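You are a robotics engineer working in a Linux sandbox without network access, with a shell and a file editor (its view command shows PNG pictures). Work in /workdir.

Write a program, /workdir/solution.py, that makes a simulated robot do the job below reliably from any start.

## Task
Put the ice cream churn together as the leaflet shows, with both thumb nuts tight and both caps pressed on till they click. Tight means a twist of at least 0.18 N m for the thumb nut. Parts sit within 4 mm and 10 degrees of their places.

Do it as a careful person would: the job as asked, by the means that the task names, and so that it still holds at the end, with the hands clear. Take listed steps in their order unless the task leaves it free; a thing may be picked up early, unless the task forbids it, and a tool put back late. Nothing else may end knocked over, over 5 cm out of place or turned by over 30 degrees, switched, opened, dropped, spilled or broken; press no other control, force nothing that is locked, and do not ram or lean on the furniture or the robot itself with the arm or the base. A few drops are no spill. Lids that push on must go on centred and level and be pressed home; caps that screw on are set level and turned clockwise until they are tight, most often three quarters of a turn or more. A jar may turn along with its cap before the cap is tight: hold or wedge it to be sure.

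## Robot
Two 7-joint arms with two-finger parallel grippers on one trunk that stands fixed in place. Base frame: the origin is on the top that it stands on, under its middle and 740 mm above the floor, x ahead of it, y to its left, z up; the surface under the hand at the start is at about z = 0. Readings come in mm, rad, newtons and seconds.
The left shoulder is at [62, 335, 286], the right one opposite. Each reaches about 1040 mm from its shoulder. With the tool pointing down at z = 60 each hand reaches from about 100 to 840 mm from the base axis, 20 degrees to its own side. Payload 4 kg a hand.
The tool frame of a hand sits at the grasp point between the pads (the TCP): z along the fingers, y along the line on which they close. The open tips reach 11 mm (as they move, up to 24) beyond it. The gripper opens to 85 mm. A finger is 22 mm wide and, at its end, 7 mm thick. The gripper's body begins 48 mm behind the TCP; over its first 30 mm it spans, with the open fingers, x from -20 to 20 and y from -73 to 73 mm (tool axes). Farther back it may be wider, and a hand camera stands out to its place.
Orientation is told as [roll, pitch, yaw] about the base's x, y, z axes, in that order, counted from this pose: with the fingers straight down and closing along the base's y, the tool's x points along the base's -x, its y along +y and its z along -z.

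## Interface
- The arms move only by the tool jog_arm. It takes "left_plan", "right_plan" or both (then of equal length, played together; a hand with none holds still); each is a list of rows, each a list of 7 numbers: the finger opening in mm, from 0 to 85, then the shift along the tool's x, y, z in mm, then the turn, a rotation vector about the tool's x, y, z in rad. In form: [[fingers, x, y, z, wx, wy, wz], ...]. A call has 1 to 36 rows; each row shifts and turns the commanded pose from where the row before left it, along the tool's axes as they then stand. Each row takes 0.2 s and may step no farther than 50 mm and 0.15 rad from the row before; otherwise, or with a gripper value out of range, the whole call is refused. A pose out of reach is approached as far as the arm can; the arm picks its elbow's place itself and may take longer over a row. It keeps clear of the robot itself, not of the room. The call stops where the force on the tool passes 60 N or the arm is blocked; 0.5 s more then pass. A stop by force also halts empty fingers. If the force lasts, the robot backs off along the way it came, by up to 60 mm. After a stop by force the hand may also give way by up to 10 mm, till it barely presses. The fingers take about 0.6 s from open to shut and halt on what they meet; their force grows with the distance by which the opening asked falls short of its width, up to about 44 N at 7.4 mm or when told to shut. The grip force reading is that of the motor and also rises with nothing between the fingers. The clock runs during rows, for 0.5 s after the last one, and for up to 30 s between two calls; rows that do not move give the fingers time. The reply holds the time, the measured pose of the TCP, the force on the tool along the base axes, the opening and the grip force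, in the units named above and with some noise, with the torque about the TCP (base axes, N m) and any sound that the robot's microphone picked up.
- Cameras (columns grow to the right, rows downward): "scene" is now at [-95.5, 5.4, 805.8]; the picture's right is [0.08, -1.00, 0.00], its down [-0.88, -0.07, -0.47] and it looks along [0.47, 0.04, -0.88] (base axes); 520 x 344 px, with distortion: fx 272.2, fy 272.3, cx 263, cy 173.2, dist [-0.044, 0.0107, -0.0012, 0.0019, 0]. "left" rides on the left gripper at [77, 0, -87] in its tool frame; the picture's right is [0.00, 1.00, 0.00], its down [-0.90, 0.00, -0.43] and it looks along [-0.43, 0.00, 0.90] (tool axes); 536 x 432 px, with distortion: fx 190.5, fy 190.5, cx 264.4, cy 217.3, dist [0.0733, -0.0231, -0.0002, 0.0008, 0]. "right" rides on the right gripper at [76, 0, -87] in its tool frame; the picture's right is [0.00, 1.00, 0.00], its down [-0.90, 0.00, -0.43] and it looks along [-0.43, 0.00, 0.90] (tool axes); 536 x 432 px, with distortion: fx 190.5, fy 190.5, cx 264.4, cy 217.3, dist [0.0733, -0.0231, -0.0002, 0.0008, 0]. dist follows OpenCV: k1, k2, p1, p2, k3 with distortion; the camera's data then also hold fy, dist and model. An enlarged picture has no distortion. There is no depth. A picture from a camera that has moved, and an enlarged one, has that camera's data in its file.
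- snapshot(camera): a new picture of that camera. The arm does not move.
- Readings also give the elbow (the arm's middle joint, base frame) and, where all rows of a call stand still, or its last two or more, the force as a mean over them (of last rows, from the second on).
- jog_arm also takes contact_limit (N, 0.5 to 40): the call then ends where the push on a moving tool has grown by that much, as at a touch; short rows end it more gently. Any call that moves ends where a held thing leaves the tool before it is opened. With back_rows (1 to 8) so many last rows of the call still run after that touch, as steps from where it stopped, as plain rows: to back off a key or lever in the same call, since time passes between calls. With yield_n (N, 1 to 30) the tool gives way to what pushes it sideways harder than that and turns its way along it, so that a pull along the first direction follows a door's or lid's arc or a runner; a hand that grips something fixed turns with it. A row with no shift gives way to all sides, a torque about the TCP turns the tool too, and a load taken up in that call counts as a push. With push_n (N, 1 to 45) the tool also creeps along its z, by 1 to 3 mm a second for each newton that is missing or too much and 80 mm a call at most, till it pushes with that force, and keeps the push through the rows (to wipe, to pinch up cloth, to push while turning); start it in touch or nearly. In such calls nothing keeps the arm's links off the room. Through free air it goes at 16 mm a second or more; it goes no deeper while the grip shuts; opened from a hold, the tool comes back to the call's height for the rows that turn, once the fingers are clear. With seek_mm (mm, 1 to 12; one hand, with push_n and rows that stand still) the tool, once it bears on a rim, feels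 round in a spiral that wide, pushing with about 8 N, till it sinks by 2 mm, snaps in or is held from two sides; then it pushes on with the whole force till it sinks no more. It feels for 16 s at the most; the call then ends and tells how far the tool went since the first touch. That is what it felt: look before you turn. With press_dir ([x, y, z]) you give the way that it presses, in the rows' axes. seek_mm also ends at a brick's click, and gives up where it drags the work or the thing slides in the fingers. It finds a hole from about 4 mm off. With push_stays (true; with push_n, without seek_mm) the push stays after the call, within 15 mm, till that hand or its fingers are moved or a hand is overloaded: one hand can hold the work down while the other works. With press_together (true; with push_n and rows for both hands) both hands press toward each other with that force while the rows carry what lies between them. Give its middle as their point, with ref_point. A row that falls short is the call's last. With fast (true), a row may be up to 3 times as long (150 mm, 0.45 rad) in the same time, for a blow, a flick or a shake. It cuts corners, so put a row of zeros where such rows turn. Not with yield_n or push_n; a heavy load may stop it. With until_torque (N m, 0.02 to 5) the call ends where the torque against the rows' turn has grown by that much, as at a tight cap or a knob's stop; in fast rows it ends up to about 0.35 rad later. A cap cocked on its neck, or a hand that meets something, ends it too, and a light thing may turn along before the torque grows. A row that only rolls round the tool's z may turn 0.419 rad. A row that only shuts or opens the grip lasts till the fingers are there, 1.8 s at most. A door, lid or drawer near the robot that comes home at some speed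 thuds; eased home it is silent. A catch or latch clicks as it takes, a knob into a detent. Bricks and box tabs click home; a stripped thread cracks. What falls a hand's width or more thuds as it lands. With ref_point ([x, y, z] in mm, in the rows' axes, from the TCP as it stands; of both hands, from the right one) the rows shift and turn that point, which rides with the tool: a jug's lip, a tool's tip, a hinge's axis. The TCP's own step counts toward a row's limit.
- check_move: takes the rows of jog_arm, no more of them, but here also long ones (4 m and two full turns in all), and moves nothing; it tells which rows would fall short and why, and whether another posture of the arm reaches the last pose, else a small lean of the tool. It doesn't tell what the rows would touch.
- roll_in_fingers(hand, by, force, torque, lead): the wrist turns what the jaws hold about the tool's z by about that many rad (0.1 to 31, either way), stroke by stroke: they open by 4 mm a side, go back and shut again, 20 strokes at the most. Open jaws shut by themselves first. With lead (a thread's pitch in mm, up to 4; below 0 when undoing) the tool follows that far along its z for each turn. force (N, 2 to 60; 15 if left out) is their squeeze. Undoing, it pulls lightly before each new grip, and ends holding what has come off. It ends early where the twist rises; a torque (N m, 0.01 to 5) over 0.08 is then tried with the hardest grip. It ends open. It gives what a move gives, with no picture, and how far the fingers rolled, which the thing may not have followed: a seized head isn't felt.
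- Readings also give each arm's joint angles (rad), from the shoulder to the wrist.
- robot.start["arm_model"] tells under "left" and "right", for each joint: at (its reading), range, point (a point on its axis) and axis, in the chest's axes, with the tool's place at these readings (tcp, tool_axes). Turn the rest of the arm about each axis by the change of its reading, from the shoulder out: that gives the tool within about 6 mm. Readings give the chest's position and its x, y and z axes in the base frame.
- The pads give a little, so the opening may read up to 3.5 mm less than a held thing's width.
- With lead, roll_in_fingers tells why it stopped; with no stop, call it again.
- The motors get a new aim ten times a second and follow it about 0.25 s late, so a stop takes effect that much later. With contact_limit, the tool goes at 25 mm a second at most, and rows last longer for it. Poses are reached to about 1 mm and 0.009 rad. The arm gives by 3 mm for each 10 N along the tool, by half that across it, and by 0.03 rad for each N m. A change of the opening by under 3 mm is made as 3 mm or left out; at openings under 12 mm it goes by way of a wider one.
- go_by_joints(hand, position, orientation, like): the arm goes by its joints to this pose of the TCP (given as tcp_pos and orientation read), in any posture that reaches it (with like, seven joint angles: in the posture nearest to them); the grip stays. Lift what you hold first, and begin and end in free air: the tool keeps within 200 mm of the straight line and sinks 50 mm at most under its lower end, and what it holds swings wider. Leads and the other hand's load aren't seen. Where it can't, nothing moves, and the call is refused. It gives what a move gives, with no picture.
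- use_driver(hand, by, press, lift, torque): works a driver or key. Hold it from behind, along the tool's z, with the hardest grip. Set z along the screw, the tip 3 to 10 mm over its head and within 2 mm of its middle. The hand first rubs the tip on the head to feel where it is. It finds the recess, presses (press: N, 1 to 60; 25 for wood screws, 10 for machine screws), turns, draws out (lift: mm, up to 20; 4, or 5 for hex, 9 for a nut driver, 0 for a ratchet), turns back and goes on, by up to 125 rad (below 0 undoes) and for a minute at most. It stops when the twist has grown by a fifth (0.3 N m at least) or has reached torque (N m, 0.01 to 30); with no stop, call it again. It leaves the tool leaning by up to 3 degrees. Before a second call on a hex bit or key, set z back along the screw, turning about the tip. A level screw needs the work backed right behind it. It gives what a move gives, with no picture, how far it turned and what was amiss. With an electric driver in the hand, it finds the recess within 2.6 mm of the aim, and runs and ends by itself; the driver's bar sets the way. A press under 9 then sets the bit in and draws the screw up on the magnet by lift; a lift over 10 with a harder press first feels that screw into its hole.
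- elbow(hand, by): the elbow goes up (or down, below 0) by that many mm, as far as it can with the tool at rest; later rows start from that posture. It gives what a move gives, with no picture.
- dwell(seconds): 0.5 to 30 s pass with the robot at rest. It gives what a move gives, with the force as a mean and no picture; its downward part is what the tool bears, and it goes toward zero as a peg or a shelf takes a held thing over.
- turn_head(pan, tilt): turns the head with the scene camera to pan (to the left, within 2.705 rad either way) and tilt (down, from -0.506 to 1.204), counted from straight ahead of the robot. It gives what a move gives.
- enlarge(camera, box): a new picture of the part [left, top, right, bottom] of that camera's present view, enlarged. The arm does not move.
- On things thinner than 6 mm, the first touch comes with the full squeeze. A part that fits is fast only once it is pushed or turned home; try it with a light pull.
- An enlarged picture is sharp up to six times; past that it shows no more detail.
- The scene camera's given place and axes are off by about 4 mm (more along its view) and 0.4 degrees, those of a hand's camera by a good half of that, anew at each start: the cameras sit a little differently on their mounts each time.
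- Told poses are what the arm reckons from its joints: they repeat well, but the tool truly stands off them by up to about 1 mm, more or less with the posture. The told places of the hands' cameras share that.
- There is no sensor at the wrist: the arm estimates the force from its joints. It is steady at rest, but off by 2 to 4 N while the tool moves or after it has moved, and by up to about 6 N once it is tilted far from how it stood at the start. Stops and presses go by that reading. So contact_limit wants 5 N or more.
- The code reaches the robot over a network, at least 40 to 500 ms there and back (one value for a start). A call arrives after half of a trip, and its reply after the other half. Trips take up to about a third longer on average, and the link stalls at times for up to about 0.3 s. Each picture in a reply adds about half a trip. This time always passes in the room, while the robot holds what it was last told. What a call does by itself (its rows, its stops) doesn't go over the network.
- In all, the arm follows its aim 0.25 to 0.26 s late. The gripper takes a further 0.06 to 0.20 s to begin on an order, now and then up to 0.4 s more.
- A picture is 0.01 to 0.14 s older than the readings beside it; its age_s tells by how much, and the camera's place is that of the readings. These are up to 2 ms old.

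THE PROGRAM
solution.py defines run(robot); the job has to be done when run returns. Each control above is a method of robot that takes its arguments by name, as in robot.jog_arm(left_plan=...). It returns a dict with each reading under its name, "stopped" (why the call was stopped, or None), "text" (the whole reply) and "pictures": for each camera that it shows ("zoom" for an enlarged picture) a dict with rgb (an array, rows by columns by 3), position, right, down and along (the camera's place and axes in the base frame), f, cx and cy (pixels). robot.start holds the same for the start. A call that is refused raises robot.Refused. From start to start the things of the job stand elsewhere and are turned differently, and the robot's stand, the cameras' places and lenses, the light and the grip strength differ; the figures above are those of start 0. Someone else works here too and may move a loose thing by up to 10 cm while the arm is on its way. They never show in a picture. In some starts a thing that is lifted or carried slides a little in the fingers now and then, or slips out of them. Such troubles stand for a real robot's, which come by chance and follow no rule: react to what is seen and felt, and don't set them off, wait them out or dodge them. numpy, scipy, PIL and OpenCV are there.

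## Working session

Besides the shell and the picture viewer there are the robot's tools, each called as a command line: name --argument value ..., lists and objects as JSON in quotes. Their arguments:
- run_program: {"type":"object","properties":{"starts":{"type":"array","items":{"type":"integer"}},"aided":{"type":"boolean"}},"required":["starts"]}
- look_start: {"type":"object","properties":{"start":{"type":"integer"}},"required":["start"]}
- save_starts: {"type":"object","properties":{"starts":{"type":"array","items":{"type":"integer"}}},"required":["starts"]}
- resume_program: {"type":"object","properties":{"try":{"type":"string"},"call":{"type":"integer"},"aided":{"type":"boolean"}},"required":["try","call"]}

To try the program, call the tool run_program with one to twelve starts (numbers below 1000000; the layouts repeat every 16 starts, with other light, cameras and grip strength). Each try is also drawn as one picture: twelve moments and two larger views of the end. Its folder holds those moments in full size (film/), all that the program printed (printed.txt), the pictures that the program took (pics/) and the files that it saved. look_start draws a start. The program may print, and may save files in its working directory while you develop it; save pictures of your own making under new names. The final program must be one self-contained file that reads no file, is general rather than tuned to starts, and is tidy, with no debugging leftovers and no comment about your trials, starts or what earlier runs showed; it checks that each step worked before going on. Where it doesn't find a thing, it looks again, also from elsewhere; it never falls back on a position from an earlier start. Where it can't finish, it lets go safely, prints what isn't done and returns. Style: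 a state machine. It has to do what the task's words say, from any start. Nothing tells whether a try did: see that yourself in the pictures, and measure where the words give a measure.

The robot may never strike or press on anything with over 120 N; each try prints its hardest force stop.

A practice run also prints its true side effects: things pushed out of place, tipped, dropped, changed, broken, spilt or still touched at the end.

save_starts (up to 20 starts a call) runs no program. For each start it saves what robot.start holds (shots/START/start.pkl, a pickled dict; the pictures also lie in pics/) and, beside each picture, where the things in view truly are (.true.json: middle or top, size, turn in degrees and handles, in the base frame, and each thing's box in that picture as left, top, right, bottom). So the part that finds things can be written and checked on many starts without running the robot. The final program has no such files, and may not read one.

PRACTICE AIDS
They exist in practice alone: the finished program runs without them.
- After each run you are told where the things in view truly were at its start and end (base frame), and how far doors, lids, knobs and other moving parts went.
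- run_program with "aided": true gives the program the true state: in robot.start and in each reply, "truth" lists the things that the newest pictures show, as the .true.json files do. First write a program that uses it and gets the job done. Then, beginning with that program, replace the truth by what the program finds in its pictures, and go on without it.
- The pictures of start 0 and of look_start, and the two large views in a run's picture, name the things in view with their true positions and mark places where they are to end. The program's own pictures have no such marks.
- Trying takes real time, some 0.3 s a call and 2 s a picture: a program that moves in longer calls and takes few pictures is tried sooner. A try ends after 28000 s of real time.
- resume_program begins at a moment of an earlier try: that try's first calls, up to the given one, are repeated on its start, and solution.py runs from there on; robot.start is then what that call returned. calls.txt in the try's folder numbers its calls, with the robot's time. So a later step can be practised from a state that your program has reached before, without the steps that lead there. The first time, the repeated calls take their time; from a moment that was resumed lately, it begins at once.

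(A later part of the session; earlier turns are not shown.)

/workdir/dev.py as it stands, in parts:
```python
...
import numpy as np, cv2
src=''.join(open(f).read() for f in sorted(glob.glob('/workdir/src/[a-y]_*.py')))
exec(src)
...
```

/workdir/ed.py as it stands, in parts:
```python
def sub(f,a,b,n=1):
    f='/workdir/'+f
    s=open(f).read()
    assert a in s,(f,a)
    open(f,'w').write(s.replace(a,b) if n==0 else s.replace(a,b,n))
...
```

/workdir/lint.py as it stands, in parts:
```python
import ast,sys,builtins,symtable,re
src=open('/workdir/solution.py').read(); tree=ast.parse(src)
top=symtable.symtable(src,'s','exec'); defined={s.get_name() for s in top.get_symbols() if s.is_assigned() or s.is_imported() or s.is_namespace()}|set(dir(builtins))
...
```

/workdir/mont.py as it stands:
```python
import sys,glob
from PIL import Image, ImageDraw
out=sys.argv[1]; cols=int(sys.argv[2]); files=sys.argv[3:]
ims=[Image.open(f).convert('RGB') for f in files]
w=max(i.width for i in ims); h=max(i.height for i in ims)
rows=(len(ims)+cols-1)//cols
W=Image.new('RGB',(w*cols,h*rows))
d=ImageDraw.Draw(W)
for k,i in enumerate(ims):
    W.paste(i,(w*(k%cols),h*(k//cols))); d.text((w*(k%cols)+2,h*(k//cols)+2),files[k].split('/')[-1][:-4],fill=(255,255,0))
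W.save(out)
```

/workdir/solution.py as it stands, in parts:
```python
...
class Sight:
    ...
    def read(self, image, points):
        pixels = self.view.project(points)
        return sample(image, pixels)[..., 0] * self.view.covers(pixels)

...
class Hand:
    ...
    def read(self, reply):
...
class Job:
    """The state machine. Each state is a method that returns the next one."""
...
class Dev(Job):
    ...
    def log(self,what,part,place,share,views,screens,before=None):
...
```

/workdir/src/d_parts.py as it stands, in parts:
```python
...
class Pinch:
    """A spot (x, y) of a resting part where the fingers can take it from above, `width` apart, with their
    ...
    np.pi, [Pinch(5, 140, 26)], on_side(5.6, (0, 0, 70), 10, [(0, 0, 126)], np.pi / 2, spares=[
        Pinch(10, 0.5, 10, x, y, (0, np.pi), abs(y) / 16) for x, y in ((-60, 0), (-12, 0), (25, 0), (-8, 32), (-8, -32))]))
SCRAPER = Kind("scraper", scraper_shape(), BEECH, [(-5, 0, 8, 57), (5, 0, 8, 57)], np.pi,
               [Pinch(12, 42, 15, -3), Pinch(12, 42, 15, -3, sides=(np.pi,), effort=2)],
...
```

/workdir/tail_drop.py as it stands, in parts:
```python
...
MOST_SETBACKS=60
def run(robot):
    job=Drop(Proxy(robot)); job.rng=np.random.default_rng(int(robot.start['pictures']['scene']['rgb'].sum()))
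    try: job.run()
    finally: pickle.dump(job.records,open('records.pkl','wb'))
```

```bash
cd /workdir; cat src/f_hand.py
```

```text
# ---------------------------------------------------------------------------------- hands

ROW_SHIFT, ROW_TURN, ROWS_PER_CALL = 46.0, 0.14, 36
UPPER_ARM, FOREARM, WRIST_BACK = 421.0, 314.0, 310.0
NEAREST, FARTHEST, WRIST_BEND, WRIST_TWIST = 252.0, 724.0, 1.97, 2.75
ELBOW_ASIDE = [-1.4, 0.59, -1.32, 1.12, 0.58, 1.82, -0.47]


class Trouble(Exception):
    """A step did not go as it should."""


class Hand:
    """One arm with its gripper and camera, and the part that it holds, if any."""

    def __init__(self, robot, name, hands, bench):
        self.robot, self.name, self.hands, self.bench = robot, name, hands, bench
        self.side, self.caps_home = 1 if name == "left" else -1, 0
        self.read(robot.start)
        self.shoulder = np.add(robot.start["chest position"], robot.start["arm_model"][name]["point"][1])
        bench.fixtures.append((*self.shoulder[:2], 56, TALL))
        self.aim, self.opening = self.tool.copy(), 85.0
        self.lens = View(robot.start["pictures"][name])
        self.mount, self.calibrated = inverse(self.tool) @ self.lens.camera, False
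        self.load = self.hold = self.in_hand = self.first_look = None
        self.rest, self.parked = self.from_polar((0.75 * self.side, 440, 410, 0, 0)), False
        self.mishaps = []

    # Readings and orders

    def read(self, reply):
        self.tool = np.eye(4)
        self.tool[:3, :3] = Rotation.from_euler("xyz", reply[self.name + "_orientation"]).as_matrix()
        self.tool = shifted(self.tool @ TOOL_DOWN, reply[self.name + "_tcp_pos"])
        self.gap = reply[self.name + "_finger_gap"]
        self.force = np.array(reply[self.name + "_wrist_force"])
        self.joints = np.array(reply[self.name + "_joint angles"])
        self.elbow = np.array(reply[self.name + "_elbow"])
        sounds = " ".join(re.findall(r"heard: (.*)", reply["text"]))
        self.caps_home += sounds.count("snap") + sounds.count("click") - sounds.count("pop")

    def call(self, control, **arguments):
        reply = getattr(self.robot, control)(**arguments)
        for hand in self.hands.values():
            hand.read(reply)
        return reply

    def grips(self):
        """Whether the fingers are as far apart as the part that they should hold is wide."""
        width = self.hold.width
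        return max(width - 4, width / 2) < self.gap < width + 3

    def plan(self, poses):
        rows, last = [], self.aim
        for target in poses:
            step = inverse(last) @ target
            rows.append([float(value) for value in (self.opening, *step[:3, 3], *turn_of(step))])
            last = target
        return {self.name + "_plan": rows}

    def follow(self, poses, **options):
        """Move through poses that lie at most one row apart. Returns why it stopped early, if it did."""
        for first in range(0, len(poses), ROWS_PER_CALL):
            rows = poses[first:first + ROWS_PER_CALL]
            reply = self.call("jog_arm", **self.plan(rows), **options)
            stop = reply["stopped"] or ("out of reach" if "out of reach" in reply["text"] else None)
            self.aim = self.tool.copy() if stop else rows[-1]
            if self.load and ("left the tool" in reply["text"] or not self.grips()):
                raise Trouble(f"the {self.load.kind.name} slipped out of the {self.name} hand")
            if stop:
                return stop
        return None

    def move(self, poses):
        """Move through free air and come to rest."""
        stop = self.follow(poses + poses[-1:] * 2)
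        if stop:
            raise Trouble(f"the {self.name} hand was stopped: {stop}")
        lag = inverse(self.tool) @ self.aim
        if np.linalg.norm(lag[:3, 3]) > 1.8 or np.linalg.norm(turn_of(lag)) > 0.015:
            self.aim = self.tool.copy()

    def straight(self, target, step=ROW_SHIFT, start=None):
        start = self.aim if start is None else start
        shift, turn = target[:3, 3] - start[:3, 3], turn_of(inverse(start) @ target)
        count = max(1, int(np.ceil(max(np.linalg.norm(shift) / step, np.linalg.norm(turn) / ROW_TURN))))
        return [shifted(start @ pose(turn=turn * k / count), shift * k / count) for k in range(1, count + 1)]

    def go(self, target, step=20.0):
        self.move(self.straight(target, step))

    def go_exactly(self, target, point, tolerance=0.3):
        """Come down onto a pose until a point, given in the tool's frame, is right at its place."""
        aim = target
        for attempt in range(4):
            above = raised(aim, 4)
            self.move(self.straight(above, 12) + [above] + self.straight(aim, 2, above))
            miss = apply(target, point) - apply(self.tool, point)
            if np.linalg.norm(miss[:2]) < tolerance * (1 + 0.3 * attempt) and abs(miss[2]) < 1:
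                break
            aim = shifted(self.aim, 0.8 * miss)

    def feel(self, shift, step, limit):
        """Go straight on by a shift, or until the tool touches something. Returns why it stopped."""
        return self.follow(self.straight(shifted(self.aim, shift), step), contact_limit=limit)

    def lower(self, mouth, seat, limit):
        """Take the held part down through a mouth and over to its seat, until it is felt to touch."""
        top, levels = self.load_place()[2, 3], [seat[2, 3] + 2, mouth[2, 3] - 6]
        heights = np.arange(top, seat[2, 3] - 10, -2.0).clip(seat[2, 3] - 8)
        shares = np.interp(heights, levels, (0, 1))
        self.follow([shifted(self.aim, (mouth - seat)[:3, 3] * (1, 1, 0) * (share - shares[0]) + UP * (height - top))
                     for height, share in zip(heights, shares)], contact_limit=limit)
        self.follow([self.aim] * 2)

    def set_fingers(self, opening):
        self.opening = float(opening)
        self.follow([self.aim] * 3)

    def bring(self, place):
        """Bring the held part exactly to a pose."""
        self.go_exactly(place @ inverse(self.in_hand), self.in_hand[:3, 3])

    def load_place(self):
        return self.tool @ self.in_hand

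    def lowest(self):
        """The height of the held part's underside, or of the finger tips if they reach lower."""
        return min(self.load_place()[2, 3], apply(self.tool, UP * fingertip(self.gap))[2])

    def unload(self):
        part, self.load = self.load, None
        part.held = False
        return part

    def let_go(self):
        """Open the fingers a little and draw them back, clear of the part."""
        self.unload()
        self.set_fingers(self.hold.width + 10)
        self.go(backed_off(self.aim, self.hold.depth + 38), 10)

    def roll(self, by, force, torque):
        """Turn what lies between the fingers clockwise. Returns how far, and whether it turned hard."""
        reply = self.call("roll_in_fingers", hand=self.name, by=by, force=force, torque=torque, lead=THREAD_PITCH)
        self.aim, self.opening = self.tool.copy(), float(self.gap)
        return reply["fingers rolled"], "twist" in reply["text"] or "too hard" in reply["text"]

    # Reach

    def polar(self, tool):
        """Bearing and distance from the shoulder, height, the camera's side against that bearing, lean."""
        offset = tool[:2, 3] - self.shoulder[:2]
        bearing = np.arctan2(offset[1], offset[0])
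        facing, lean = facing_and_lean(tool)
        return np.array([bearing, np.linalg.norm(offset), tool[2, 3], wrap(facing - bearing), lean])

    def from_polar(self, values):
        bearing, distance, z, twist, lean = values
        point = self.shoulder * (1, 1, 0) + distance * heading(bearing) + UP * z
        return tool_pose(point, bearing + twist, lean)

    def wrist_offset(self, tool):
        return apply(tool, (0, 0, -WRIST_BACK)) - self.shoulder

    def highest_elbow(self, tool):
        """Where the elbow is, counted from the shoulder, when it stands as high as it can."""
        wrist = self.wrist_offset(tool)
        span = np.linalg.norm(wrist)
        along = (span ** 2 + UPPER_ARM ** 2 - FOREARM ** 2) / (2 * span)
        upward = UP - wrist * wrist[2] / span ** 2
        upward /= max(np.linalg.norm(upward), 1e-6)
        return wrist * along / span + upward * np.sqrt(max(UPPER_ARM ** 2 - along ** 2, 0))

    def spare_reach(self, tool):
        """Roughly how many mm the pose lies within the arm's range."""
        wrist = self.wrist_offset(tool)
        span = np.linalg.norm(wrist)
        bend = np.arccos(np.clip((wrist - self.highest_elbow(tool)) @ tool[:3, 2] / FOREARM, -1, 1))
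        return min(span - NEAREST, FARTHEST - span, 300 * (WRIST_BEND - bend), np.hypot(*wrist[:2]) - 110)

    def effort(self, poses, hull, discs):
        """How awkward it is to take these poses among the discs; infinite where it cannot be done."""
        reach = min(self.spare_reach(tool) for tool in poses)
        twist = abs(self.polar(poses[0])[3])
        if reach < 0 or twist > WRIST_TWIST:
            return np.inf
        room = min(clearance(apply(tool, hull), discs) for tool in poses)
        if room < 2:
            return np.inf
        mishaps = sum(apart(tool, poses[0]) < 30 and angle_between(tool, poses[0]) < 0.5 for tool in self.mishaps)
        return (40 / (reach + 10) + 20 / room + 0.15 * twist ** 2 + 3 * mishaps
                + max(0.0, 80 - self.passes_mast(poses[0])) / 8)

    def passes_mast(self, tool):
        """How far the arm passes by the middle of the robot's mast, seen from above."""
        wrist, mast = self.wrist_offset(tool)[:2], MAST - self.shoulder[:2]
        return np.linalg.norm(mast - wrist * np.clip(mast @ wrist / (wrist @ wrist), 0, 1))

    # Travel

    def hull(self):
        if self.load is None:
            return gripper_hull(self.opening)
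        return np.concatenate([gripper_hull(self.gap), apply(self.in_hand, self.load.kind.corners)])

    def within_reach(self, station):
        """The station, moved toward or away from the shoulder as far as the arm's range asks."""
        station = station.copy()
        for _ in range(30):
            tool = self.from_polar(station)
            if self.spare_reach(tool) >= 0:
                break
            station[1] += 6 if np.linalg.norm(self.wrist_offset(tool)) < 480 else -6
        return station

    @staticmethod
    def track(first, last, bulge=0.0):
        """Stations from one to another, at most a row apart, that start and end gently."""
        change = last - first
        length = np.linalg.norm([change[0] * max(first[1], last[1]), change[1], change[2]]) + 2 * abs(bulge)
        turn = abs(change[0] + change[3]) + abs(change[4])
        rows = max(length / (0.8 * ROW_SHIFT), turn / (0.9 * ROW_TURN))
        speeds = np.r_[0, 0.3, 0.7, np.ones(int(max(np.ceil(rows) - 2, 0))), 0.7, 0.3] if rows > 0.02 else np.ones(1)
        shares = (np.cumsum(speeds) / speeds.sum())[:, None]
        return first + shares * change + np.sin(np.pi * shares) * (0, bulge, 0, 0, 0)

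    def poses(self, track):
        return [self.from_polar(self.within_reach(station)) for station in track]

    def lifted(self, track, ends, hull, discs, beside, above):
        """A level track raised over the discs, or None. A held part stays low as long as it can."""
        track = track.copy()
        for _ in range(4):
            lack = np.array([above - headroom(apply(tool, hull), discs, beside) for tool in self.poses(track)])
            if lack.max() > 500:
                break
            if lack.max() < 1 and (track[[0, -1], 2] >= ends).all():
                return track
            heights = track[:, 2] + np.maximum(lack, 0)
            heights[[0, -1]] = np.maximum(heights[[0, -1]], ends)
            heights = maximum_filter1d(heights, 3 if self.load else 2 * len(track) + 1)
            track[:, 2] = np.minimum(np.maximum.accumulate(heights), np.maximum.accumulate(heights[::-1])[::-1])
        return None

    def routes(self, goal, discs, start=None):
        """Ways up, round the shoulder and down to the goal that keep clear of the discs, best first."""
        hull, first, last = self.hull(), self.polar(self.aim if start is None else start), self.polar(goal)
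        if start is None and abs(first[3]) > 2:
            first[3] = abs(first[3]) * np.sign(-self.side * self.joints[6])
        ends = first[2], last[2]
        tracks = [self.track(*(np.r_[station[:2], min(ends), station[3], kept * station[4]]
                               for station in (first, last)), bulge)
                  for kept in (1, 0)[:1 + (abs(first[4]) + abs(last[4]) > 0.1)]
                  for bulge in (0, -60, 60, -120, 120, -180, 180)]
        if self.load:
            tracks.sort(key=lambda track: 0.1 * len(track) + 20 * abs(track[-1, 4] - last[4]) + self.bench.drop_risk(
                np.array([apply(tool, self.in_hand[:3, 3]) for tool in self.poses(track)])))
        for beside, above in ((50, 35), (20, 20)) if self.load else ((100, 30), (50, 25), (20, 15)):
            for track in tracks:
                track = self.lifted(track, ends, hull, discs, beside, above)
                if track is not None:
                    poses = self.poses([*self.track(first, track[0])[1:], *track[1:], *self.track(track[-1], last)[1:]])
                    if all(self.spare_reach(tool) >= 0 and clearance(apply(tool, hull), discs) > 1
                           for tool in poses[2:]):
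                        yield self.in_rows(poses + [goal], start)

    def in_rows(self, poses, start=None):
        rows = [self.aim if start is None else start]
        for target in poses:
            rows += self.straight(target, start=rows[-1])
        return rows[1:]

    def can_follow(self, poses):
        """Ask the robot whether the arm gets through the poses."""
        picks = np.unique(np.linspace(0, len(poses) - 1, ROWS_PER_CALL).astype(int))
        try:
            reply = self.robot.check_move(**self.plan([poses[k] for k in picks]))
        except self.robot.Refused:
            return False
        return "every row is in reach" in reply["text"]

    def checked_route(self, goal, onward=()):
        """The best way to the goal that the arm can follow and go on from, or None."""
        return next((poses for poses in islice(self.routes(goal, self.bench.discs()), 4)
                     if self.can_follow(poses + list(onward))), None)

    def posture(self, tool):
        """The joint angles that give the pose with the elbow up."""
        bearing, _, _, twist, _ = self.polar(tool)
        elbow = self.highest_elbow(tool)
        upper, fore = (np.arctan2(link @ heading(bearing), link[2])
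                       for link in (elbow, self.wrist_offset(tool) - elbow))
        return [-self.side * bearing, upper, 0, fore - upper, 0, np.pi - fore, -self.side * twist]

    def set_posture(self, joints):
        orientation = Rotation.from_matrix((self.rest @ TOOL_DOWN)[:3, :3]).as_euler("xyz")
        self.call("go_by_joints", hand=self.name, position=self.rest[:3, 3].tolist(),
                  orientation=orientation.tolist(), like=[float(angle) for angle in joints])
        self.aim = self.tool.copy()

    def withdraw(self):
        """Go to the rest pose or, where no way leads there, at least high up."""
        if not self.parked:
            station = self.polar(self.aim)
            upward = self.track(station, np.r_[station[:2], self.rest[2, 3], station[3:]])
            self.follow(self.checked_route(self.rest) or self.in_rows(self.poses(upward)))
            if self.tool[2, 3] < LEAFLET_TOP + 75:
                raise Trouble(f"the {self.name} hand does not get up")

    def park(self):
        """Rest with the elbow turned aside, out of the other arm's way."""
        if not self.parked:
            self.withdraw()
            self.set_posture(ELBOW_ASIDE)
            self.parked = True

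    def get_ready(self):
        """Bring the elbow back up if it is parked or has wandered off."""
        if self.parked or abs(self.joints[2]) > 1.0:
            self.withdraw()
            self.set_posture(self.posture(self.rest))
            self.parked = False

    def raise_elbow(self):
        lack = self.shoulder[2] + self.highest_elbow(self.tool)[2] - self.elbow[2]
        if lack > 15 and self.passes_mast(self.tool) > 110:
            self.call("elbow", hand=self.name, by=float(lack))
            self.move([self.aim])

    def travel(self, goal):
        poses = self.checked_route(goal)
        if poses is None:
            raise Trouble(f"the {self.name} hand has no free way")
        self.move(poses)
        self.raise_elbow()

    def rise(self):
        """Go straight up, as far as the arm can, until hand and load are above what lies under them."""
        self.aim, discs = self.tool.copy(), self.bench.discs()
        lack = 20 - headroom(apply(self.tool, self.hull()), discs[discs[:, 3] < TALL], 1)
        self.follow(self.straight(raised(self.aim, max(lack, 15)), 10))

    # Looking

    def bodies(self):
        """Convex sets of points that cover the arm and its hand."""
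        joints = [self.shoulder - (0, 0, 160), self.shoulder, self.elbow, apply(self.tool, (0, 0, -WRIST_BACK)),
                  apply(self.tool, (0, 0, -130))]
        bodies = [np.r_[start + 55 * BALL, end + 55 * BALL] for start, end in zip(joints, joints[1:])]
        return bodies + [apply(self.tool, corners) for corners in gripper_blocks(self.gap)]

    def view(self, picture):
        return View(picture, self.tool.copy(), self.gap, self.mount)

    def snapshot(self):
        return self.view(self.robot.snapshot(camera=self.name)["pictures"][self.name])

    def close_up(self, points, margin):
        """An enlarged picture of the points with a margin in mm round them."""
        box = self.view(self.lens.picture).frame_round(points, margin)
        return self.view(self.robot.enlarge(camera=self.name, box=box)["pictures"]["zoom"])
```

```bash
cd /workdir; cat ed.py; cat an.py; cat tail_topple.py; cat tail_drop.py
python3 - <<'E'
from ed import *
import re
p='/workdir/src/d_parts.py'; s=open(p).read()
s=s.replace("""        Pinch(10, 0.5, 10, x, y, (0, np.pi), abs(y) / 16) for x, y in ((-60, 0), (-12, 0), (25, 0), (-8, 32), (-8, -32))]))""",
"""        Pinch(10, 0.5, 10, x, y, (0, np.pi), abs(y) / 16)
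        for x, y in ((-60, 0), (-12, 0), (25, 0), (-8, 32), (-8, -32))]))""")
open(p,'w').write(s)
E
cat > final.py <<'E'
import glob,re
src=''.join(open(f).read() for f in sorted(glob.glob('/workdir/src/[a-y]_*.py')))
drop=re.compile(r'\s*(self\.log(_plan|_found)?\(|print\("(  SLID|calibrated|gap|  down|  roll|  press))')
src='\n'.join(l for l in src.split('\n') if not drop.match(l))
src=src.rstrip('\n')+'\n\n\ndef run(robot):\n    Job(robot).run()\n'
src=re.sub(r'\n+(# -{20,})',r'\n\n\n\1',src)
open('/workdir/solution.py','w').write(src)
E
python3 final.py && python3 -m py_compile solution.py && python3 lint.py; grep -n "print(" solution.py
```

```text
def sub(f,a,b,n=1):
    f='/workdir/'+f
    s=open(f).read()
    assert a in s,(f,a)
    open(f,'w').write(s.replace(a,b) if n==0 else s.replace(a,b,n))
def between(f,a,b,new):
    f='/workdir/'+f
    s=open(f).read(); i=s.index(a); j=s.index(b,i+1) if b else len(s)
    open(f,'w').write(s[:i]+new+s[j:])
"""print only the notable lines of run logs"""
import sys,re,glob
for pat in sys.argv[1:]:
  for d in sorted(glob.glob('/workdir/runs/'+pat+'*')):
    print('==',d.split('/')[-1]); last=None; out=[]
    for l in open(d+'/log.txt'):
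        l=l.rstrip(); keep=False
        m=re.match(r'\[(\d+)\] (\w+) (.*?) ([\d.]+) at .*?(?:true-mine \[(.*?)\].*)?$',l)
        if m:
            share=float(m[4]); err=[float(x) for x in m[5].split()] if m[5] else [0,0,0]
            e=max(abs(err[0]),abs(err[1]))
            keep=share<{'locate':0.45,'held':0.3,'seated':0.45}[m[2]] or (e>2 and m[2]!='seated' and 'crank' not in m[3]) or e>4
            l=f'[{m[1]}] {m[2]} {m[3]} {share} err {err}'
        elif l.startswith('  down'): keep=abs(float(re.search(r'seat \[(.*?)\]',l)[1].split()[2]))>3
        elif l.startswith('PLAN'):
            e=float(re.search(r'effort ([\d.]+)',l)[1]); keep=e>12 or 'spot None' not in l or 'rest 0' not in l
            l=re.sub(r'\s+',' ',l.replace('array',''))
        elif l.startswith('found'): keep=int(l.split()[-1])>135
        elif l.startswith('    *'): keep='fingers rolled' not in l and 'heard: snap' not in l
        elif l.startswith('    ?'): l=l[:6]+l[l.find('(row'):][:70]; keep=True
        elif l.startswith('  press'): keep=' 45 ' in l
        elif l.startswith(('    posture','gap','calibrated','  roll')): keep=False
        else: keep=True
        if keep and l[:45]!=last: out.append(l[:170]); last=l[:45]
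    print('\n'.join(out if len(out)<60 else out[:45]+['...']+out[-12:]))

class Topple(Dev):
    """practice only: topple each part and have it righted again"""
    dropped=set()
    def carry(self):
        key=len(self.steps); hand=self.hand; part=hand.load
        if key not in self.dropped:
            self.dropped.add(key)
            for spot in self.bench.free_spots(part,12):
                st=hand.polar(spot); r=np.linalg.norm(part.kind.corners-apply(inverse(hand.in_hand),(0,0,0)),axis=1).max()
                tool=hand.from_polar(np.r_[st[:2],r+self.rng.uniform(25,70),self.rng.uniform(-1,1),self.rng.choice([-.85,1.0])])
                if self.bench.table.inside(spot[:3,3])>130 and hand.effort([tool],hand.hull(),self.bench.discs())<8 and hand.checked_route(tool):
                    hand.travel(tool); print('Setback TEST topple',part.kind.name); hand.opening=hand.hold.width+25; hand.call('jog_arm',**hand.plan([hand.aim]*4)); hand.set_fingers(0)
        print('DONE righted',part.kind.name,self.truth_of(part,hand.load_place()),'call',self.robot.calls)
        if part.kind is not DASHER: self.retake()
        else:
            self.plan=Planner(part,self.step,self.bench,[hand],hand).plan(); hand.travel(raised(self.bench.the(RACK).place@RACK_PLACES[0],60)@inverse(hand.in_hand)); hand.unload(); hand.set_fingers(40)
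        return self.advance
    def choose(self):
        nxt=super().choose()
        return self.advance if nxt==self.give_up else nxt
_tell=tell_rest
TELLS=[]
def tell_rest(part,view,rests,screens=()):
    out=_tell(part,view,rests,screens)
    if len(rests)>1 and Topple.job.steps and Topple.job.plan:
        ts=[t for t in Topple.job.robot.truth if t['name']==kind_name(part.kind)]
        TELLS.append((part.kind.name,part.place,part.kind.rests.index(part.rest),{k:x for k,x in view.__dict__.items() if k not in('blurred','picture')},out[0].place,part.kind.rests.index(out[0].rest),out[1],ts))
    return out
MOST_SETBACKS,MOST_PLANS=60,12
def run(robot):
    job=Topple.job=Topple(Proxy(robot)); job.rng=np.random.default_rng(int(robot.start['pictures']['scene']['rgb'].sum()))
    job.steps=[Step(k,TUB,(0,0,200),10,ROUND) for k in TOPPLE]
    try: job.run()
    finally: pickle.dump(job.records,open('records.pkl','wb')); pickle.dump(TELLS,open('tells.pkl','wb'))
TOPPLE=(SHAFT_CAP,GRIP_CAP,NUT,COLLAR,GRIP,SHAFT_CAP,GRIP_CAP,CRANK,BRIDGE,LID,CAN)

class Drop(Dev):
    """practice only: let each part fall once, to try the recovery"""
    dropped=set()
    def carry(self):
        key=len(self.steps); hand=self.hand
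        if key not in self.dropped and self.step.kind in DROPS and not self.tries:
            self.dropped.add(key)
            base=raised(self.over(self.seat()),10)@inverse(hand.in_hand)
            route=hand.checked_route(base)
            spots=[apply(t,hand.in_hand[:3,3]) for t in route]
            ok=[k for k,p in enumerate(spots[:30]) if np.linalg.norm((p-self.bench.the(TUB).place[:3,3])[:2])>175+60*(self.step.kind in(CAN,BRIDGE)) and self.bench.table.inside(p)>60 and k>1]
            if ok:
                k=int(self.rng.choice(ok)); print('Setback TEST drop',self.step.kind.name,spots[k].round())
                plan=hand.plan(route[:k+2]); rows=plan[hand.name+'_plan']
                for r in rows[k-1:]: r[0]=hand.hold.width+14.0
                hand.call('jog_arm',**plan); hand.aim=hand.tool.copy(); hand.set_fingers(0)
        return super().carry()
DROPS=(CAN,DASHER,SCRAPER,LID,BRIDGE,COLLAR,NUT,CRANK,SHAFT_CAP,GRIP,GRIP_CAP)
MOST_SETBACKS=60
def run(robot):
    job=Drop(Proxy(robot)); job.rng=np.random.default_rng(int(robot.start['pictures']['scene']['rgb'].sum()))
    try: job.run()
    finally: pickle.dump(job.records,open('records.pkl','wb'))
unknown attrs []
unused attrs ['force']
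unused globals ['run']
long lines [] lines 2183
1634:                print(f"Setback: {trouble}.")
1922:            print("Not found: " + ", ".join(kind.name for kind in needed) + ".")
1946:            print(f"No hand can take the {kind.name}.")
1963:            print(f"The {part.kind.name} is not where it was.")
2010:            print(f"The {support.kind.name} is not seen where it was.")
2048:        print(f"The {self.step.kind.name} did not go in.")
2072:            print(f"The {part.kind.name} is not on its seat.")
2076:            print(f"The {part.kind.name} does not sit right.")
2167:        print("Not done: " + ", ".join(step.kind.name for step in self.steps) + ".")
2179:        print("The churn is put together.")
```

```bash
cd /workdir; ls runs/043_start44 | head -5; ls runs/043_start44 | wc -l; grep -n "TOPPLE\|Setback\|No hand\|Not \|DONE" runs/043_start44/log.txt | cut -c1-200 | head -80
```

```text
calls.txt
film.png
fit000.jpg
fit001.jpg
fit002.jpg
117
22:Setback TEST topple shaft cap
23:Setback: the shaft cap slipped out of the left hand.
34:DONE righted shaft cap | true-mine [ -0.2  -0.4 -29.9] yaw 126.0 tilt 0 z [0.0, 18.0] call 158
41:Setback: the grip cap is no longer where it was.
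52:Setback TEST topple grip cap
53:Setback: the grip cap slipped out of the left hand.
99:No hand can take the grip cap.
107:Setback TEST topple thumb nut
108:Setback: the thumb nut slipped out of the left hand.
123:DONE righted thumb nut | true-mine [  0.3   0.3 -29.7] yaw -39.0 tilt 1 z [0.0, 16.0] call 1912
132:Setback TEST topple collar
133:Setback: the collar slipped out of the left hand.
141:DONE righted collar | true-mine [ -1.   -0.1 -30.1] yaw 174.0 tilt 180 z [0.0, 8.0] call 1965
150:Setback TEST topple crank grip
151:Setback: the crank grip slipped out of the left hand.
157:Setback: the crank grip is no longer where it was.
163:Setback: the crank grip is no longer where it was.
170:Setback: the crank grip is no longer where it was.
176:Setback: the crank grip is no longer where it was.
182:Setback: the crank grip is no longer where it was.
188:Setback: the crank grip is no longer where it was.
202:DONE righted crank grip  call 2183
210:Setback TEST topple shaft cap
211:Setback: the shaft cap slipped out of the left hand.
219:DONE righted shaft cap  call 2242
289:No hand can take the grip cap.
298:Setback TEST topple crank arm
300:Setback: the crank arm slipped out of the left hand.
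307:DONE righted crank arm  call 4630
317:Setback TEST topple bridge
318:Setback: the bridge slipped out of the left hand.
329:DONE righted bridge  call 4691
339:Setback TEST topple lid
340:Setback: the lid slipped out of the right hand.
347:DONE righted lid  call 4748
359:Setback: the right hand does not get up.
367:Setback: the right hand does not get up.
375:Setback: the right hand does not get up.
383:Setback: the right hand does not get up.
391:Setback: the right hand does not get up.
399:Setback: the right hand does not get up.
407:Setback: the right hand does not get up.
415:Setback: the right hand does not get up.
423:Setback: the right hand does not get up.
431:Setback: the right hand does not get up.
439:Setback: the right hand does not get up.
447:Setback: the right hand does not get up.
449:No hand can take the cream can.
455:Setback: the right hand does not get up.
```

run_program --starts '[49]'

```text
start 49: the program ran to its end; ended at 1543 s after 646 calls; force stops 0; side effects: none; picture: runs/044_start49/film.png
truly, at the start (base frame, mm): churn tub middle [359.0, 17.0, 81.0], turned -59.0 degrees; cream can middle [151.0, -57.0, 53.0], turned -47.0 degrees; dasher shaft middle [81.0, -152.0, 83.0], turned 45.0 degrees; can lid middle [285.0, -215.0, 13.0], turned 150.0 degrees; wooden scraper middle [198.0, -269.0, 51.0], turned 45.0 degrees; wooden scraper middle [156.0, -226.0, 51.0], turned 45.0 degrees; bridge bar middle [539.0, 269.0, 5.0], turned 114.0 degrees; bearing collar middle [695.0, 220.0, 4.0], turned -133.0 degrees; crank arm middle [192.0, 222.0, 37.0], turned 162.0 degrees; crank grip middle [658.0, 116.0, 25.0], turned -177.0 degrees; thumb nut middle [288.0, 204.0, 8.0], turned 49.0 degrees; thumb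 nut middle [625.0, 324.0, 8.0], turned -27.0 degrees; shaft cap middle [682.0, 284.0, 9.0], turned 6.0 degrees; grip cap middle [488.0, 168.0, 8.0], turned 49.0 degrees; leaflet middle [390.0, 488.0, 133.0], turned 48.0 degrees
truly, at the end (base frame, mm): churn tub middle [360.0, 18.0, 81.0], turned -59.0 degrees; cream can middle [359.0, 18.0, 65.0], turned 75.0 degrees; can lid middle [359.0, 17.0, 124.0], turned -136.0 degrees; wooden scraper middle [342.0, 46.0, 79.0], turned -60.0 degrees; bridge bar middle [360.0, 17.0, 143.0], turned 121.0 degrees; bearing collar middle [359.0, 17.0, 152.0], turned -102.0 degrees; crank arm middle [375.0, -10.0, 192.0], turned -60.0 degrees; crank grip middle [392.0, -40.0, 194.0], turned 153.0 degrees; thumb nut middle [411.0, -67.0, 156.0], turned 37.0 degrees; thumb nut middle [308.0, 103.0, 156.0], turned -78.0 degrees; shaft cap middle [359.0, 18.0, 181.0], turned -38.0 degrees; grip cap middle [393.0, -41.0, 227.0], turned 5.0 degrees; leaflet middle [390.0, 488.0, 133.0], turned 48.0 degrees
The scraper did not go in.
The churn is put together.
```

```bash
cd /workdir; sed -n '36,100p' runs/043_start44/log.txt | cut -c1-210
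```

```text
PLAN grip cap left effort 2.0 rest 0 polar [ -0.14 464.99  24.87   0.67   0.  ] spot None call 166 t 310.1
[9] locate grip cap 0.74 at [510.6 270.5  -0. ] 30.0 moved [-6.7  5.8 -0. ] [-0.  0.  0.] | true-mine [ 0.4 -0.5  0. ] yaw 174.0 tilt 0 z [0.0, 16.0]
PLAN grip cap left effort 1.4 rest 0 polar [ -0.14 456.11  24.86   0.4   -0.  ] spot None call 175 t 337.2
[10] locate grip cap 0.76 at [510.9 270.4  -0. ] 15.0 moved [ 0.3 -0.2 -0. ] [-0.  0.  0.] | true-mine [ 0.1 -0.4  0. ] yaw 174.0 tilt 0 z [0.0, 16.0]
[11] locate grip cap 0.02 at [513.3 268.8  -0. ] 15.0 moved [ 1.9 -2.2  0. ] [ 0. -0. -0.] | true-mine [ 9.7 55.2  0. ] yaw 173.0 tilt 0 z [0.0, 16.0]
Setback: the grip cap is no longer where it was.
found grip cap rest 2 [522.  322.   15.5] 114 | true-mine [1.  2.  0.5] yaw 173.0 tilt 0 z [0.0, 16.0] call 186
PLAN grip cap left effort 12.9 rest 2 polar [  0.   460.77  24.95  -1.41   0.87] spot (1, array([489.6 , 312.96]), array([ -0.03, 433.63,  21.75,   1.29,  -0.7 ])) call 187 t 357.0
found grip cap rest 0 [523.1 324.    0. ] 99 | true-mine [-0.1  0.   0. ] yaw 173.0 tilt 0 z [0.0, 16.0] call 191
[12] locate grip cap 0.77 at [523.1 323.9  -0. ] 99.0 moved [-0. -0. -0.] [0. 0. 0.] | true-mine [-0.1  0.1  0. ] yaw 173.0 tilt 0 z [0.0, 16.0]
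PLAN grip cap left effort 1.6 rest 0 polar [ -0.02 464.16  24.85  -0.08  -0.  ] spot None call 192 t 366.4
found grip cap rest 0 [523.1 324.2  -0. ] -6 | true-mine [-0.1 -0.2  0. ] yaw 173.0 tilt 0 z [0.0, 16.0] call 196
[13] locate grip cap 0.8 at [523.1 324.2  -0. ] -6.0 moved [ 0. -0. -0.] [-0.  0.  0.] | true-mine [-0.1 -0.2  0. ] yaw 173.0 tilt 0 z [0.0, 16.0]
[14] locate grip cap 0.65 at [523.3 324.4  -0.1] -6.0 moved [ 0.2  0.3 -0. ] [-0.  0.  0.] | true-mine [-0.3 -0.4  0.1] yaw 173.0 tilt 0 z [0.0, 16.0]
gap 16.0 force [ 0.5 -1.3  3. ] tool [-0.04  0.07  0.29]
[15] held grip cap 0.14 at [523.3 324.8  -0.1] -6.2 moved [-0.1  0.4 -0. ] [-0.1  0.1  0. ] | true-mine [-0.3  0.1  0.1] yaw 173.0 tilt 0 z [0.0, 16.0]
Setback TEST topple grip cap
Setback: the grip cap slipped out of the left hand.
found grip cap rest 2 [509.6 303.9  15.5] 0 | true-mine [0.4 1.1 0.5] yaw 14.0 tilt 108 z [-3.0, 19.0] call 278
PLAN grip cap left effort 12.1 rest 2 polar [ -0.09 442.71  24.95   0.88   0.87] spot (1, array([489.6 , 312.96]), array([ -0.03, 433.63,  21.75,   1.29,  -0.7 ])) call 279 t 527.8
found grip cap rest 1 [509.4 310.9   8. ] -83 | true-mine [-0.5  2.1 -0. ] yaw 14.0 tilt 108 z [-3.0, 19.0] call 285
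[16] locate grip cap 0.25 at [510. 311.   8.] 97.1 moved [ 0.   0.6 -0.1] [1.9 0.  0. ] | true-mine [-0.8  2.   0. ] yaw 14.0 tilt 108 z [-3.0, 19.0]
The grip cap is not where it was.
found grip cap rest 1 [513.3 308.9   8. ] 180 | true-mine [ 4.7 -4.   0. ] yaw 14.0 tilt 108 z [-3.0, 19.0] call 325
PLAN grip cap right effort 9.4 rest 1 polar [  0.98 772.54  26.62   2.15  -0.7 ] spot (0, array([487.21, 305.59]), array([  0.99, 748.2 ,  20.32,  -0.21,   0.87])) call 326 t 617.9
found grip cap rest 1 [512.7 304.3   8. ] 176 | true-mine [5.3 0.2 0. ] yaw 14.0 tilt 108 z [-3.0, 19.0] call 332
[17] locate grip cap 0.21 at [516.7 304.2   8. ] -3.4 moved [ 0.  -0.1 -4. ] [-0.  0. -0.] | true-mine [1.3 0.3 0. ] yaw 14.0 tilt 108 z [-3.0, 19.0]
The grip cap is not where it was.
    ? left hand would fall short: row 9, 10, 11, 12, 13, 14, 15, 16, 17, 18, 19, 20, 21, 22, 23, 24, 25 (row 9: the arm would meet the robot's body; short by 28.0 mm and 0.052 rad; another posture of the arm re
    ? left hand would fall short: row 9, 10, 11, 12, 13, 14, 15, 16, 17, 18, 19, 20, 21, 22, 23, 24, 25, 26, 27, 28, 29 (row 9: the arm would meet the robot's body; short by 10.0 mm and 0.017 rad; another postu
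    ? left hand would fall short: row 9, 10, 11, 12, 13, 14, 15, 16, 17, 18, 19, 20, 21, 22, 23, 24, 25 (row 9: the arm would meet the robot's body; short by 28.0 mm and 0.052 rad; another posture of the arm re
    ? left hand would fall short: row 9, 10, 11, 12, 13, 14, 15, 16, 17, 18, 19, 20, 21, 22, 23, 24, 25, 26, 27, 28, 29 (row 9: the arm would meet the robot's body; short by 10.0 mm and 0.017 rad; another postu
found grip cap rest 1 [518.4 303.7   8. ] -93 | true-mine [-8.   9.3  0. ] yaw 14.0 tilt 108 z [-3.0, 19.0] call 689
PLAN grip cap left effort 10.9 rest 1 polar [ -0.11 461.13  26.62   1.63   0.7 ] spot (0, array([487.21, 305.59]), array([ -0.1 , 417.16,  20.32,  -2.25,  -0.87])) call 690 t 1424.6
found grip cap rest 1 [517.  304.7   8. ] -179 | true-mine [1.  0.4 0. ] yaw 14.0 tilt 108 z [-3.0, 19.0] call 695
[18] locate grip cap 0.3 at [517.  304.7   8. ] 175.4 moved [0. 0. 0.] [-0.3 -0.   0. ] | true-mine [1.  0.4 0. ] yaw 14.0 tilt 108 z [-3.0, 19.0]
The grip cap is not where it was.
found grip cap rest 1 [517.8 303.6   8. ] 180 | true-mine [0.2 1.4 0. ] yaw 14.0 tilt 108 z [-3.0, 19.0] call 803
PLAN grip cap right effort 9.9 rest 1 polar [  0.97 769.78  25.06  -0.98   0.87] spot (0, array([487.54, 234.88]), array([  0.95, 695.44,  21.66,   2.46,  -0.7 ])) call 804 t 1644.2
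found grip cap rest 0 [512.7 304.1  -0. ] 180 | true-mine [-2.7  0.9  0. ] yaw 14.0 tilt 108 z [-3.0, 19.0] call 813
[19] locate grip cap 0.33 at [512.8 304.2   0. ] 179.9 moved [-0.1 -0.1  0. ] [-0. -0. -0.] | true-mine [-2.8  0.8 -0. ] yaw 14.0 tilt 108 z [-3.0, 19.0]
The grip cap is not where it was.
found grip cap rest 1 [476.3 908.6   8. ] 39 | true-mine [  27.5 -608.6    0. ] yaw 14.0 tilt 108 z [-3.0, 19.0] call 1065
PLAN grip cap left effort 8.9 rest 1 polar [  0.94 716.47  26.56  -0.26   0.17] spot (1, array([473.61, 778.25]), array([  0.83, 605.66,  26.56,   1.68,   0.17])) call 1066 t 2227.8
found grip cap rest 1 [473.5 926.2   8. ] -46 | true-mine [  31.  -615.4    0. ] yaw 14.0 tilt 108 z [-3.0, 19.0] call 1070
[20] locate grip cap 0.23 at [474.  926.6   8. ] 136.3 moved [0.  0.7 0. ] [-2.3  0.  -0. ] | true-mine [  30.2 -616.1    0. ] yaw 14.0 tilt 108 z [-3.0, 19.0]
The grip cap is not where it was.
    posture 1315 left [ 0.13  0.17 -0.94  1.68  0.14  1.37 -0.14]
    posture 1328 left [ 0.42  0.59 -0.92  1.2   0.45  1.57 -0.35]
found grip cap rest 1 [519.2 298.6   8. ] 160 | true-mine [-1.7  3.6 -0. ] yaw 14.0 tilt 108 z [-3.0, 19.0] call 1458
PLAN grip cap left effort 7.6 rest 1 polar [ -0.07 451.93  25.47  -0.28  -0.  ] spot (1, array([495.29, 234.88]), array([ -0.23, 437.88,  25.47,   0.23,   0.  ])) call 1459 t 3065.7
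found grip cap rest 1 [506.7 304.1   8. ] 5 | true-mine [-4.6  0.2 -0. ] yaw 14.0 tilt 108 z [-3.0, 19.0] call 1463
[21] locate grip cap 0.31 at [507.  304.8   8. ] 0.7 moved [0.  0.7 0.4] [ 6.7 -0.  -0. ] | true-mine [-5.   0.4  0. ] yaw 14.0 tilt 108 z [-3.0, 19.0]
The grip cap is not where it was.
found grip cap rest 1 [517.9 303.8   8. ] -173 | true-mine [0.1 2.1 0. ] yaw 14.0 tilt 108 z [-3.0, 19.0] call 1577
PLAN grip cap right effort 12.2 rest 1 polar [  0.97 768.89  26.62   2.28  -0.7 ] spot (0, array([487.21, 305.59]), array([  0.99, 748.2 ,  20.32,  -0.21,   0.87])) call 1578 t 3295.3
found grip cap rest 1 [512.3 304.3   8. ] -180 | true-mine [5.7 0.8 0. ] yaw 14.0 tilt 108 z [-3.0, 19.0] call 1587
[22] locate grip cap 0.42 at [512.5 304.4   8. ] 0.8 moved [ 0.  -0.1 -0.2] [0. 0. 0.] | true-mine [5.5 0.7 0. ] yaw 14.0 tilt 108 z [-3.0, 19.0]
PLAN grip cap right effort 12.4 rest 1 polar [  0.98 768.05  26.61   2.17  -0.7 ] spot (0, array([487.21, 305.59]), array([  0.99, 748.2 ,  20.32,  -0.21,   0.87])) call 1588 t 3323.2
[23] locate grip cap 0.27 at [519.6 304.2   8. ] 1.1 moved [-0.   0.2 -7.1] [-1.1  0.  -0. ] | true-mine [-1.6  1.   0. ] yaw 14.0 tilt 108 z [-3.0, 19.0]
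The grip cap is not where it was.
found grip cap rest 1 [512.9 309.3   8. ] -178 | true-mine [ 5.1 -3.9  0. ] yaw 14.0 tilt 108 z [-3.0, 19.0] call 1632
found grip cap rest 1 [476.1 918.7   8. ] -47 | true-mine [  28.4 -607.9    0. ] yaw 14.0 tilt 108 z [-3.0, 19.0] call 1843
No hand can take the grip cap.
PLAN thumb nut left effort 1.3 rest 0 polar [  0.19 619.95  26.97   0.07   0.  ] spot None call 1844 t 3887.3
```

```bash
cd /workdir; cp solution.py final_v1.py; python3 mont.py m.png 3 runs/043_start44/fit01{6,7,8,9}.jpg runs/043_start44/fit02{1,2}.jpg; sed -n '150,203p' runs/043_start44/log.txt | cut -c1-190; sed -n '345,368p' runs/043_start44/log.txt | cut -c1-250
```

```text
Setback TEST topple crank grip
Setback: the crank grip slipped out of the left hand.
    posture 2000 left [ 0.04  0.85  0.97  0.66 -0.69  1.83  0.28]
found crank grip rest 1 [600.4 418.4  14. ] 30  call 2003
PLAN crank grip left effort 9.0 rest 1 polar [  0.16 564.11  25.87   0.36   0.7 ] spot (0, array([663.66, 377.12]), array([  0.09, 603.83,  32.35,   1.74,  -0.87])) call 2004 t 4174.4
[48] locate crank grip 0.39 at [644.  444.7  14. ] 28.7 moved [-0.  -1.1 -0.9] [0.2 0.  0. ] 
[49] locate crank grip 0.3 at [643.7 445.3  14. ] 29.9 moved [-0.  -0.7 -0. ] [ 0.1  0.  -0. ] 
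Setback: the crank grip is no longer where it was.
    posture 2013 left [ 0.25  0.65  0.95  1.06 -0.52  1.65  0.36]
found crank grip rest 1 [600.1 418.5  14. ] 30  call 2019
PLAN crank grip left effort 12.0 rest 1 polar [  0.16 563.84  25.87   0.36   0.7 ] spot (0, array([663.66, 377.12]), array([  0.09, 603.83,  32.35,   1.74,  -0.87])) call 2020 t 4198.0
[50] locate crank grip 0.42 at [644.  444.6  14. ] 32.3 moved [-0.  -0.7 -1.1] [-0.  0. -0.] 
[51] locate crank grip 0.25 at [644.4 444.8  14. ] 31.1 moved [-0.  -0.  -0.4] [0.8 0.  0. ] 
Setback: the crank grip is no longer where it was.
    posture 2029 left [ 0.23  0.65  0.91  1.05 -0.49  1.65  0.34]
found crank grip rest 1 [600.8 418.9  14. ] 30  call 2044
PLAN crank grip right effort 14.1 rest 1 polar [  0.95 936.07  22.03  -0.43   1.05] spot (0, array([557.92, 305.92]), array([  0.92, 800.47,  36.9 ,   2.75,  -0.52])) call 2045 t 4229.9
    posture 2047 left [-0.1   0.43  1.13  1.18 -0.39  1.75  0.37]
[52] locate crank grip 0.52 at [644.2 444.1  14. ] 29.0 moved [ 0.  -0.4 -0.2] [-0.1  0.   0. ] 
[53] locate crank grip 0.32 at [644.7 443.7  14. ] 28.5 moved [ 0.   0.6 -0.2] [0.4 0.  0. ] 
Setback: the crank grip is no longer where it was.
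found crank grip rest 1 [600.  418.1  14. ] 30  call 2069
PLAN crank grip left effort 15.0 rest 1 polar [  0.16 563.68  25.87   0.36   0.7 ] spot (0, array([663.66, 377.12]), array([  0.09, 603.83,  32.35,   1.74,  -0.87])) call 2070 t 4300.1
    posture 2073 left [ 0.83  0.95  1.15  2.23  0.96 -0.49 -1.76]
[54] locate crank grip 0.4 at [644.2 444.5  14. ] -119.1 moved [-0.  -0.9 -1.5] [ 0.6  0.  -0. ] 
[55] locate crank grip 0.25 at [644.1 445.   14. ] 28.9 moved [-0.  -0.5 -0.2] [-0.5  0.  -0. ] 
Setback: the crank grip is no longer where it was.
found crank grip rest 1 [600.4 418.6  14. ] 30  call 2089
PLAN crank grip right effort 17.1 rest 1 polar [  0.95 935.63  22.03  -0.42   1.05] spot (0, array([540.32, 288.16]), array([  0.92, 776.74,  36.9 ,   2.48,  -0.52])) call 2090 t 4331.9
    posture 2092 left [-0.13  0.43  1.09  1.17 -0.38  1.75  0.36]
[56] locate crank grip 0.49 at [644.3 444.1  14. ] 28.5 moved [ 0.  -0.2 -0.7] [0.2 0.  0. ] 
[57] locate crank grip 0.32 at [644.  444.2  14. ] 28.9 moved [-0.  -0.2  0.2] [ 0.1  0.  -0. ] 
Setback: the crank grip is no longer where it was.
found crank grip rest 1 [600.3 418.1  14. ] 30  call 2115
PLAN crank grip left effort 18.0 rest 1 polar [  0.16 563.99  25.87   0.35   0.7 ] spot (0, array([663.66, 377.12]), array([  0.09, 603.83,  32.35,   1.74,  -0.87])) call 2116 t 4402.0
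    posture 2119 left [ 0.8   0.92  1.09  2.24  0.89 -0.45 -1.66]
[58] locate crank grip 0.41 at [644.1 444.6  14. ] 22.4 moved [-0.  -1.3 -1.2] [-0.  0.  0.] 
[59] locate crank grip 0.24 at [644.5 444.3  14. ] 26.0 moved [ 0.   0.4 -0.2] [0. 0. 0.] 
Setback: the crank grip is no longer where it was.
found crank grip rest 1 [600.3 418.   14. ] 30  call 2136
PLAN crank grip right effort 20.0 rest 1 polar [  0.95 935.08  22.03  -0.42   1.05] spot (0, array([540.32, 288.16]), array([  0.92, 776.74,  36.9 ,   2.48,  -0.52])) call 2137 t 4434.2
    posture 2139 left [-0.13  0.41  1.06  1.18 -0.36  1.73  0.35]
[60] locate crank grip 0.46 at [643.8 444.7  14. ] 31.1 moved [ 0.  -1.5 -1.1] [-0.2  0.  -0. ] 
[61] locate crank grip 0.34 at [643.7 445.5  14. ] 31.9 moved [ 0.  -0.7 -0.2] [-0.6  0.  -0. ] 
gap 27.6 force [-1.6 -0.4  0.3] tool [ 0.59 -0.47  0.29]
[62] held crank grip 0.77 at [644.5 445.1  14.7] 36.7 moved [-0.8  0.1 -0.5] [ 0.2  1.8 -0. ] 
[63] held crank grip 0.78 at [540.3 287.8  40.1] 15.2 moved [-0.4  0.1  0.1] [ 0.2 -0.   0. ] 
PLAN crank grip left effort 1.6 rest 0 polar [ -0.1  484.59  37.82  -0.42   0.  ] spot None call 2166 t 4511.2
[64] locate crank grip 0.8 at [541.1 287.3   0. ] -30.0 moved [-0.2  0.1  0. ] [-0. -0. -0.] 
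[65] locate crank grip 0.77 at [541.3 287.4  -0. ] -30.0 moved [ 0.1  0.1 -0. ] [-0. -0.  0.] 
gap 27.6 force [2.4 1.6 1.7] tool [ 0.55 -0.81  0.89]
[66] held crank grip 0.81 at [541.9 287.4  -0. ] -29.9 moved [ 0.5  0.7 -0. ] [-0.2  0.  -0. ] 
DONE righted crank grip  call 2183
[67] held crank grip 0.84 at [540.6 288.3  40. ] -29.9 moved [-0.2 -0.   0. ] [-0.1  0.3  0. ] 
gap 30.0 force [-0.3  1.1 -2.9] tool [-0.51  0.13  0.11]
[110] held lid 0.64 at [207.1  37.7   0. ] 119.3 moved [-0.4 -0.   0. ] [0.1 0.7 0. ] 
DONE righted lid  call 4748
    ? right hand would fall short: row 26 (row 26: the arm would meet the robot's body; short by 6.0 mm and 0.0 rad; another posture of the arm reaches the last pose)
    posture 4752 right [ 1.42  1.35 -1.6   1.78  1.36  1.54 -1.11]
    * 4753 right hand out of reach, approached as far as the arm can: row 1
[111] held lid 0.65 at [-183.7   55.9   39.6] 119.7 moved [-0.1 -0.  -0.1] [0.1 0.  0. ] 
    posture 4757 right [ 1.43  1.4  -1.53  1.8   1.43  1.49 -1.13]
PLAN cream can right effort 1.4 rest 0 polar [  1.12 335.22 106.48  -0.35   0.  ] spot None call 4759 t 9854.1
    ? right hand would fall short: row 6, 7, 8, 9, 10, 11, 12, 13, 14, 15, 16, 17, 18, 19, 20, 21, 22, 23, 24, 25, 26, 27, 28, 29, 30, 31, 32, 33, 34, 35, 36 (row 6: the arm would meet the robot's body; short by 64.0 mm and 0.0 rad; another posture o
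    ? right hand would fall short: row 5, 6, 7, 8, 9, 10, 11, 12, 13, 14, 15, 16, 17, 18, 19, 20, 21, 22, 23, 24, 25, 26, 27, 28, 29, 30, 31, 32, 33, 34, 35, 36 (row 5: the arm would meet the robot's body; short by 28.0 mm and 0.0 rad; another postur
    ? right hand would fall short: row 6, 7, 8, 9, 10, 11, 12, 13, 14, 15, 16, 17, 18, 19, 20, 21, 22, 23, 24, 25, 26, 27, 28, 29, 30, 31, 32, 33, 34, 35, 36 (row 6: the arm would meet the robot's body; short by 64.0 mm and 0.0 rad; another posture o
    ? right hand would fall short: row 5, 6, 7, 8, 9, 10, 11, 12, 13, 14, 15, 16, 17, 18, 19, 20, 21, 22, 23, 24, 25, 26, 27, 28, 29, 30, 31, 32, 33, 34, 35, 36 (row 5: the arm would meet the robot's body; short by 28.0 mm and 0.0 rad; another postur
    * 4764 right hand out of reach, approached as far as the arm can: row 8 (row 8: the arm would meet the robot's body; short by 28.0 mm and 0.0 rad)
Setback: the right hand does not get up.
    * 4765 right hand out of reach, approached as far as the arm can: row 1 (row 1: the arm would meet the robot's body; short by 8.0 mm and 0.0 rad)
PLAN cream can right effort 1.4 rest 0 polar [  1.12 335.22 106.48  -0.35   0.  ] spot None call 4765 t 9858.9
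    ? right hand would fall short: row 1, 2, 3, 4, 5, 6, 7, 8, 9, 10, 11, 12, 13, 14, 15, 16, 17, 18, 19, 20, 21, 22, 23, 24, 25, 26, 27, 28, 29, 30, 31, 32, 33, 34, 35, 36 (row 1: the arm would meet the robot's body; short by 10.0 mm and 0.0 rad; an
    ? right hand would fall short: row 1, 2, 3, 4, 5, 6, 7, 8, 9, 10, 11, 12, 13, 14, 15, 16, 17, 18, 19, 20, 21, 22, 23, 24, 25, 26, 27, 28, 29, 30, 31, 32, 33, 34, 35, 36 (row 1: the arm would meet the robot's body; short by 10.0 mm and 0.0 rad; an
    ? right hand would fall short: row 1, 2, 3, 4, 5, 6, 7, 8, 9, 10, 11, 12, 13, 14, 15, 16, 17, 18, 19, 20, 21, 22, 23, 24, 25, 26, 27, 28, 29, 30, 31, 32, 33, 34, 35, 36 (row 1: the arm would meet the robot's body; short by 10.0 mm and 0.0 rad; an
    ? right hand would fall short: row 1, 2, 3, 4, 5, 6, 7, 8, 9, 10, 11, 12, 13, 14, 15, 16, 17, 18, 19, 20, 21, 22, 23, 24, 25, 26, 27, 28, 29, 30, 31, 32, 33, 34, 35, 36 (row 1: the arm would meet the robot's body; short by 10.0 mm and 0.0 rad; an
    * 4770 right hand out of reach, approached as far as the arm can: row 2 (row 2: the arm would meet the robot's body; short by 8.0 mm and 0.0 rad)
Setback: the right hand does not get up.
    * 4771 right hand out of reach, approached as far as the arm can: row 1 (row 1: the arm would meet the robot's body; short by 8.0 mm and 0.0 rad)
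```

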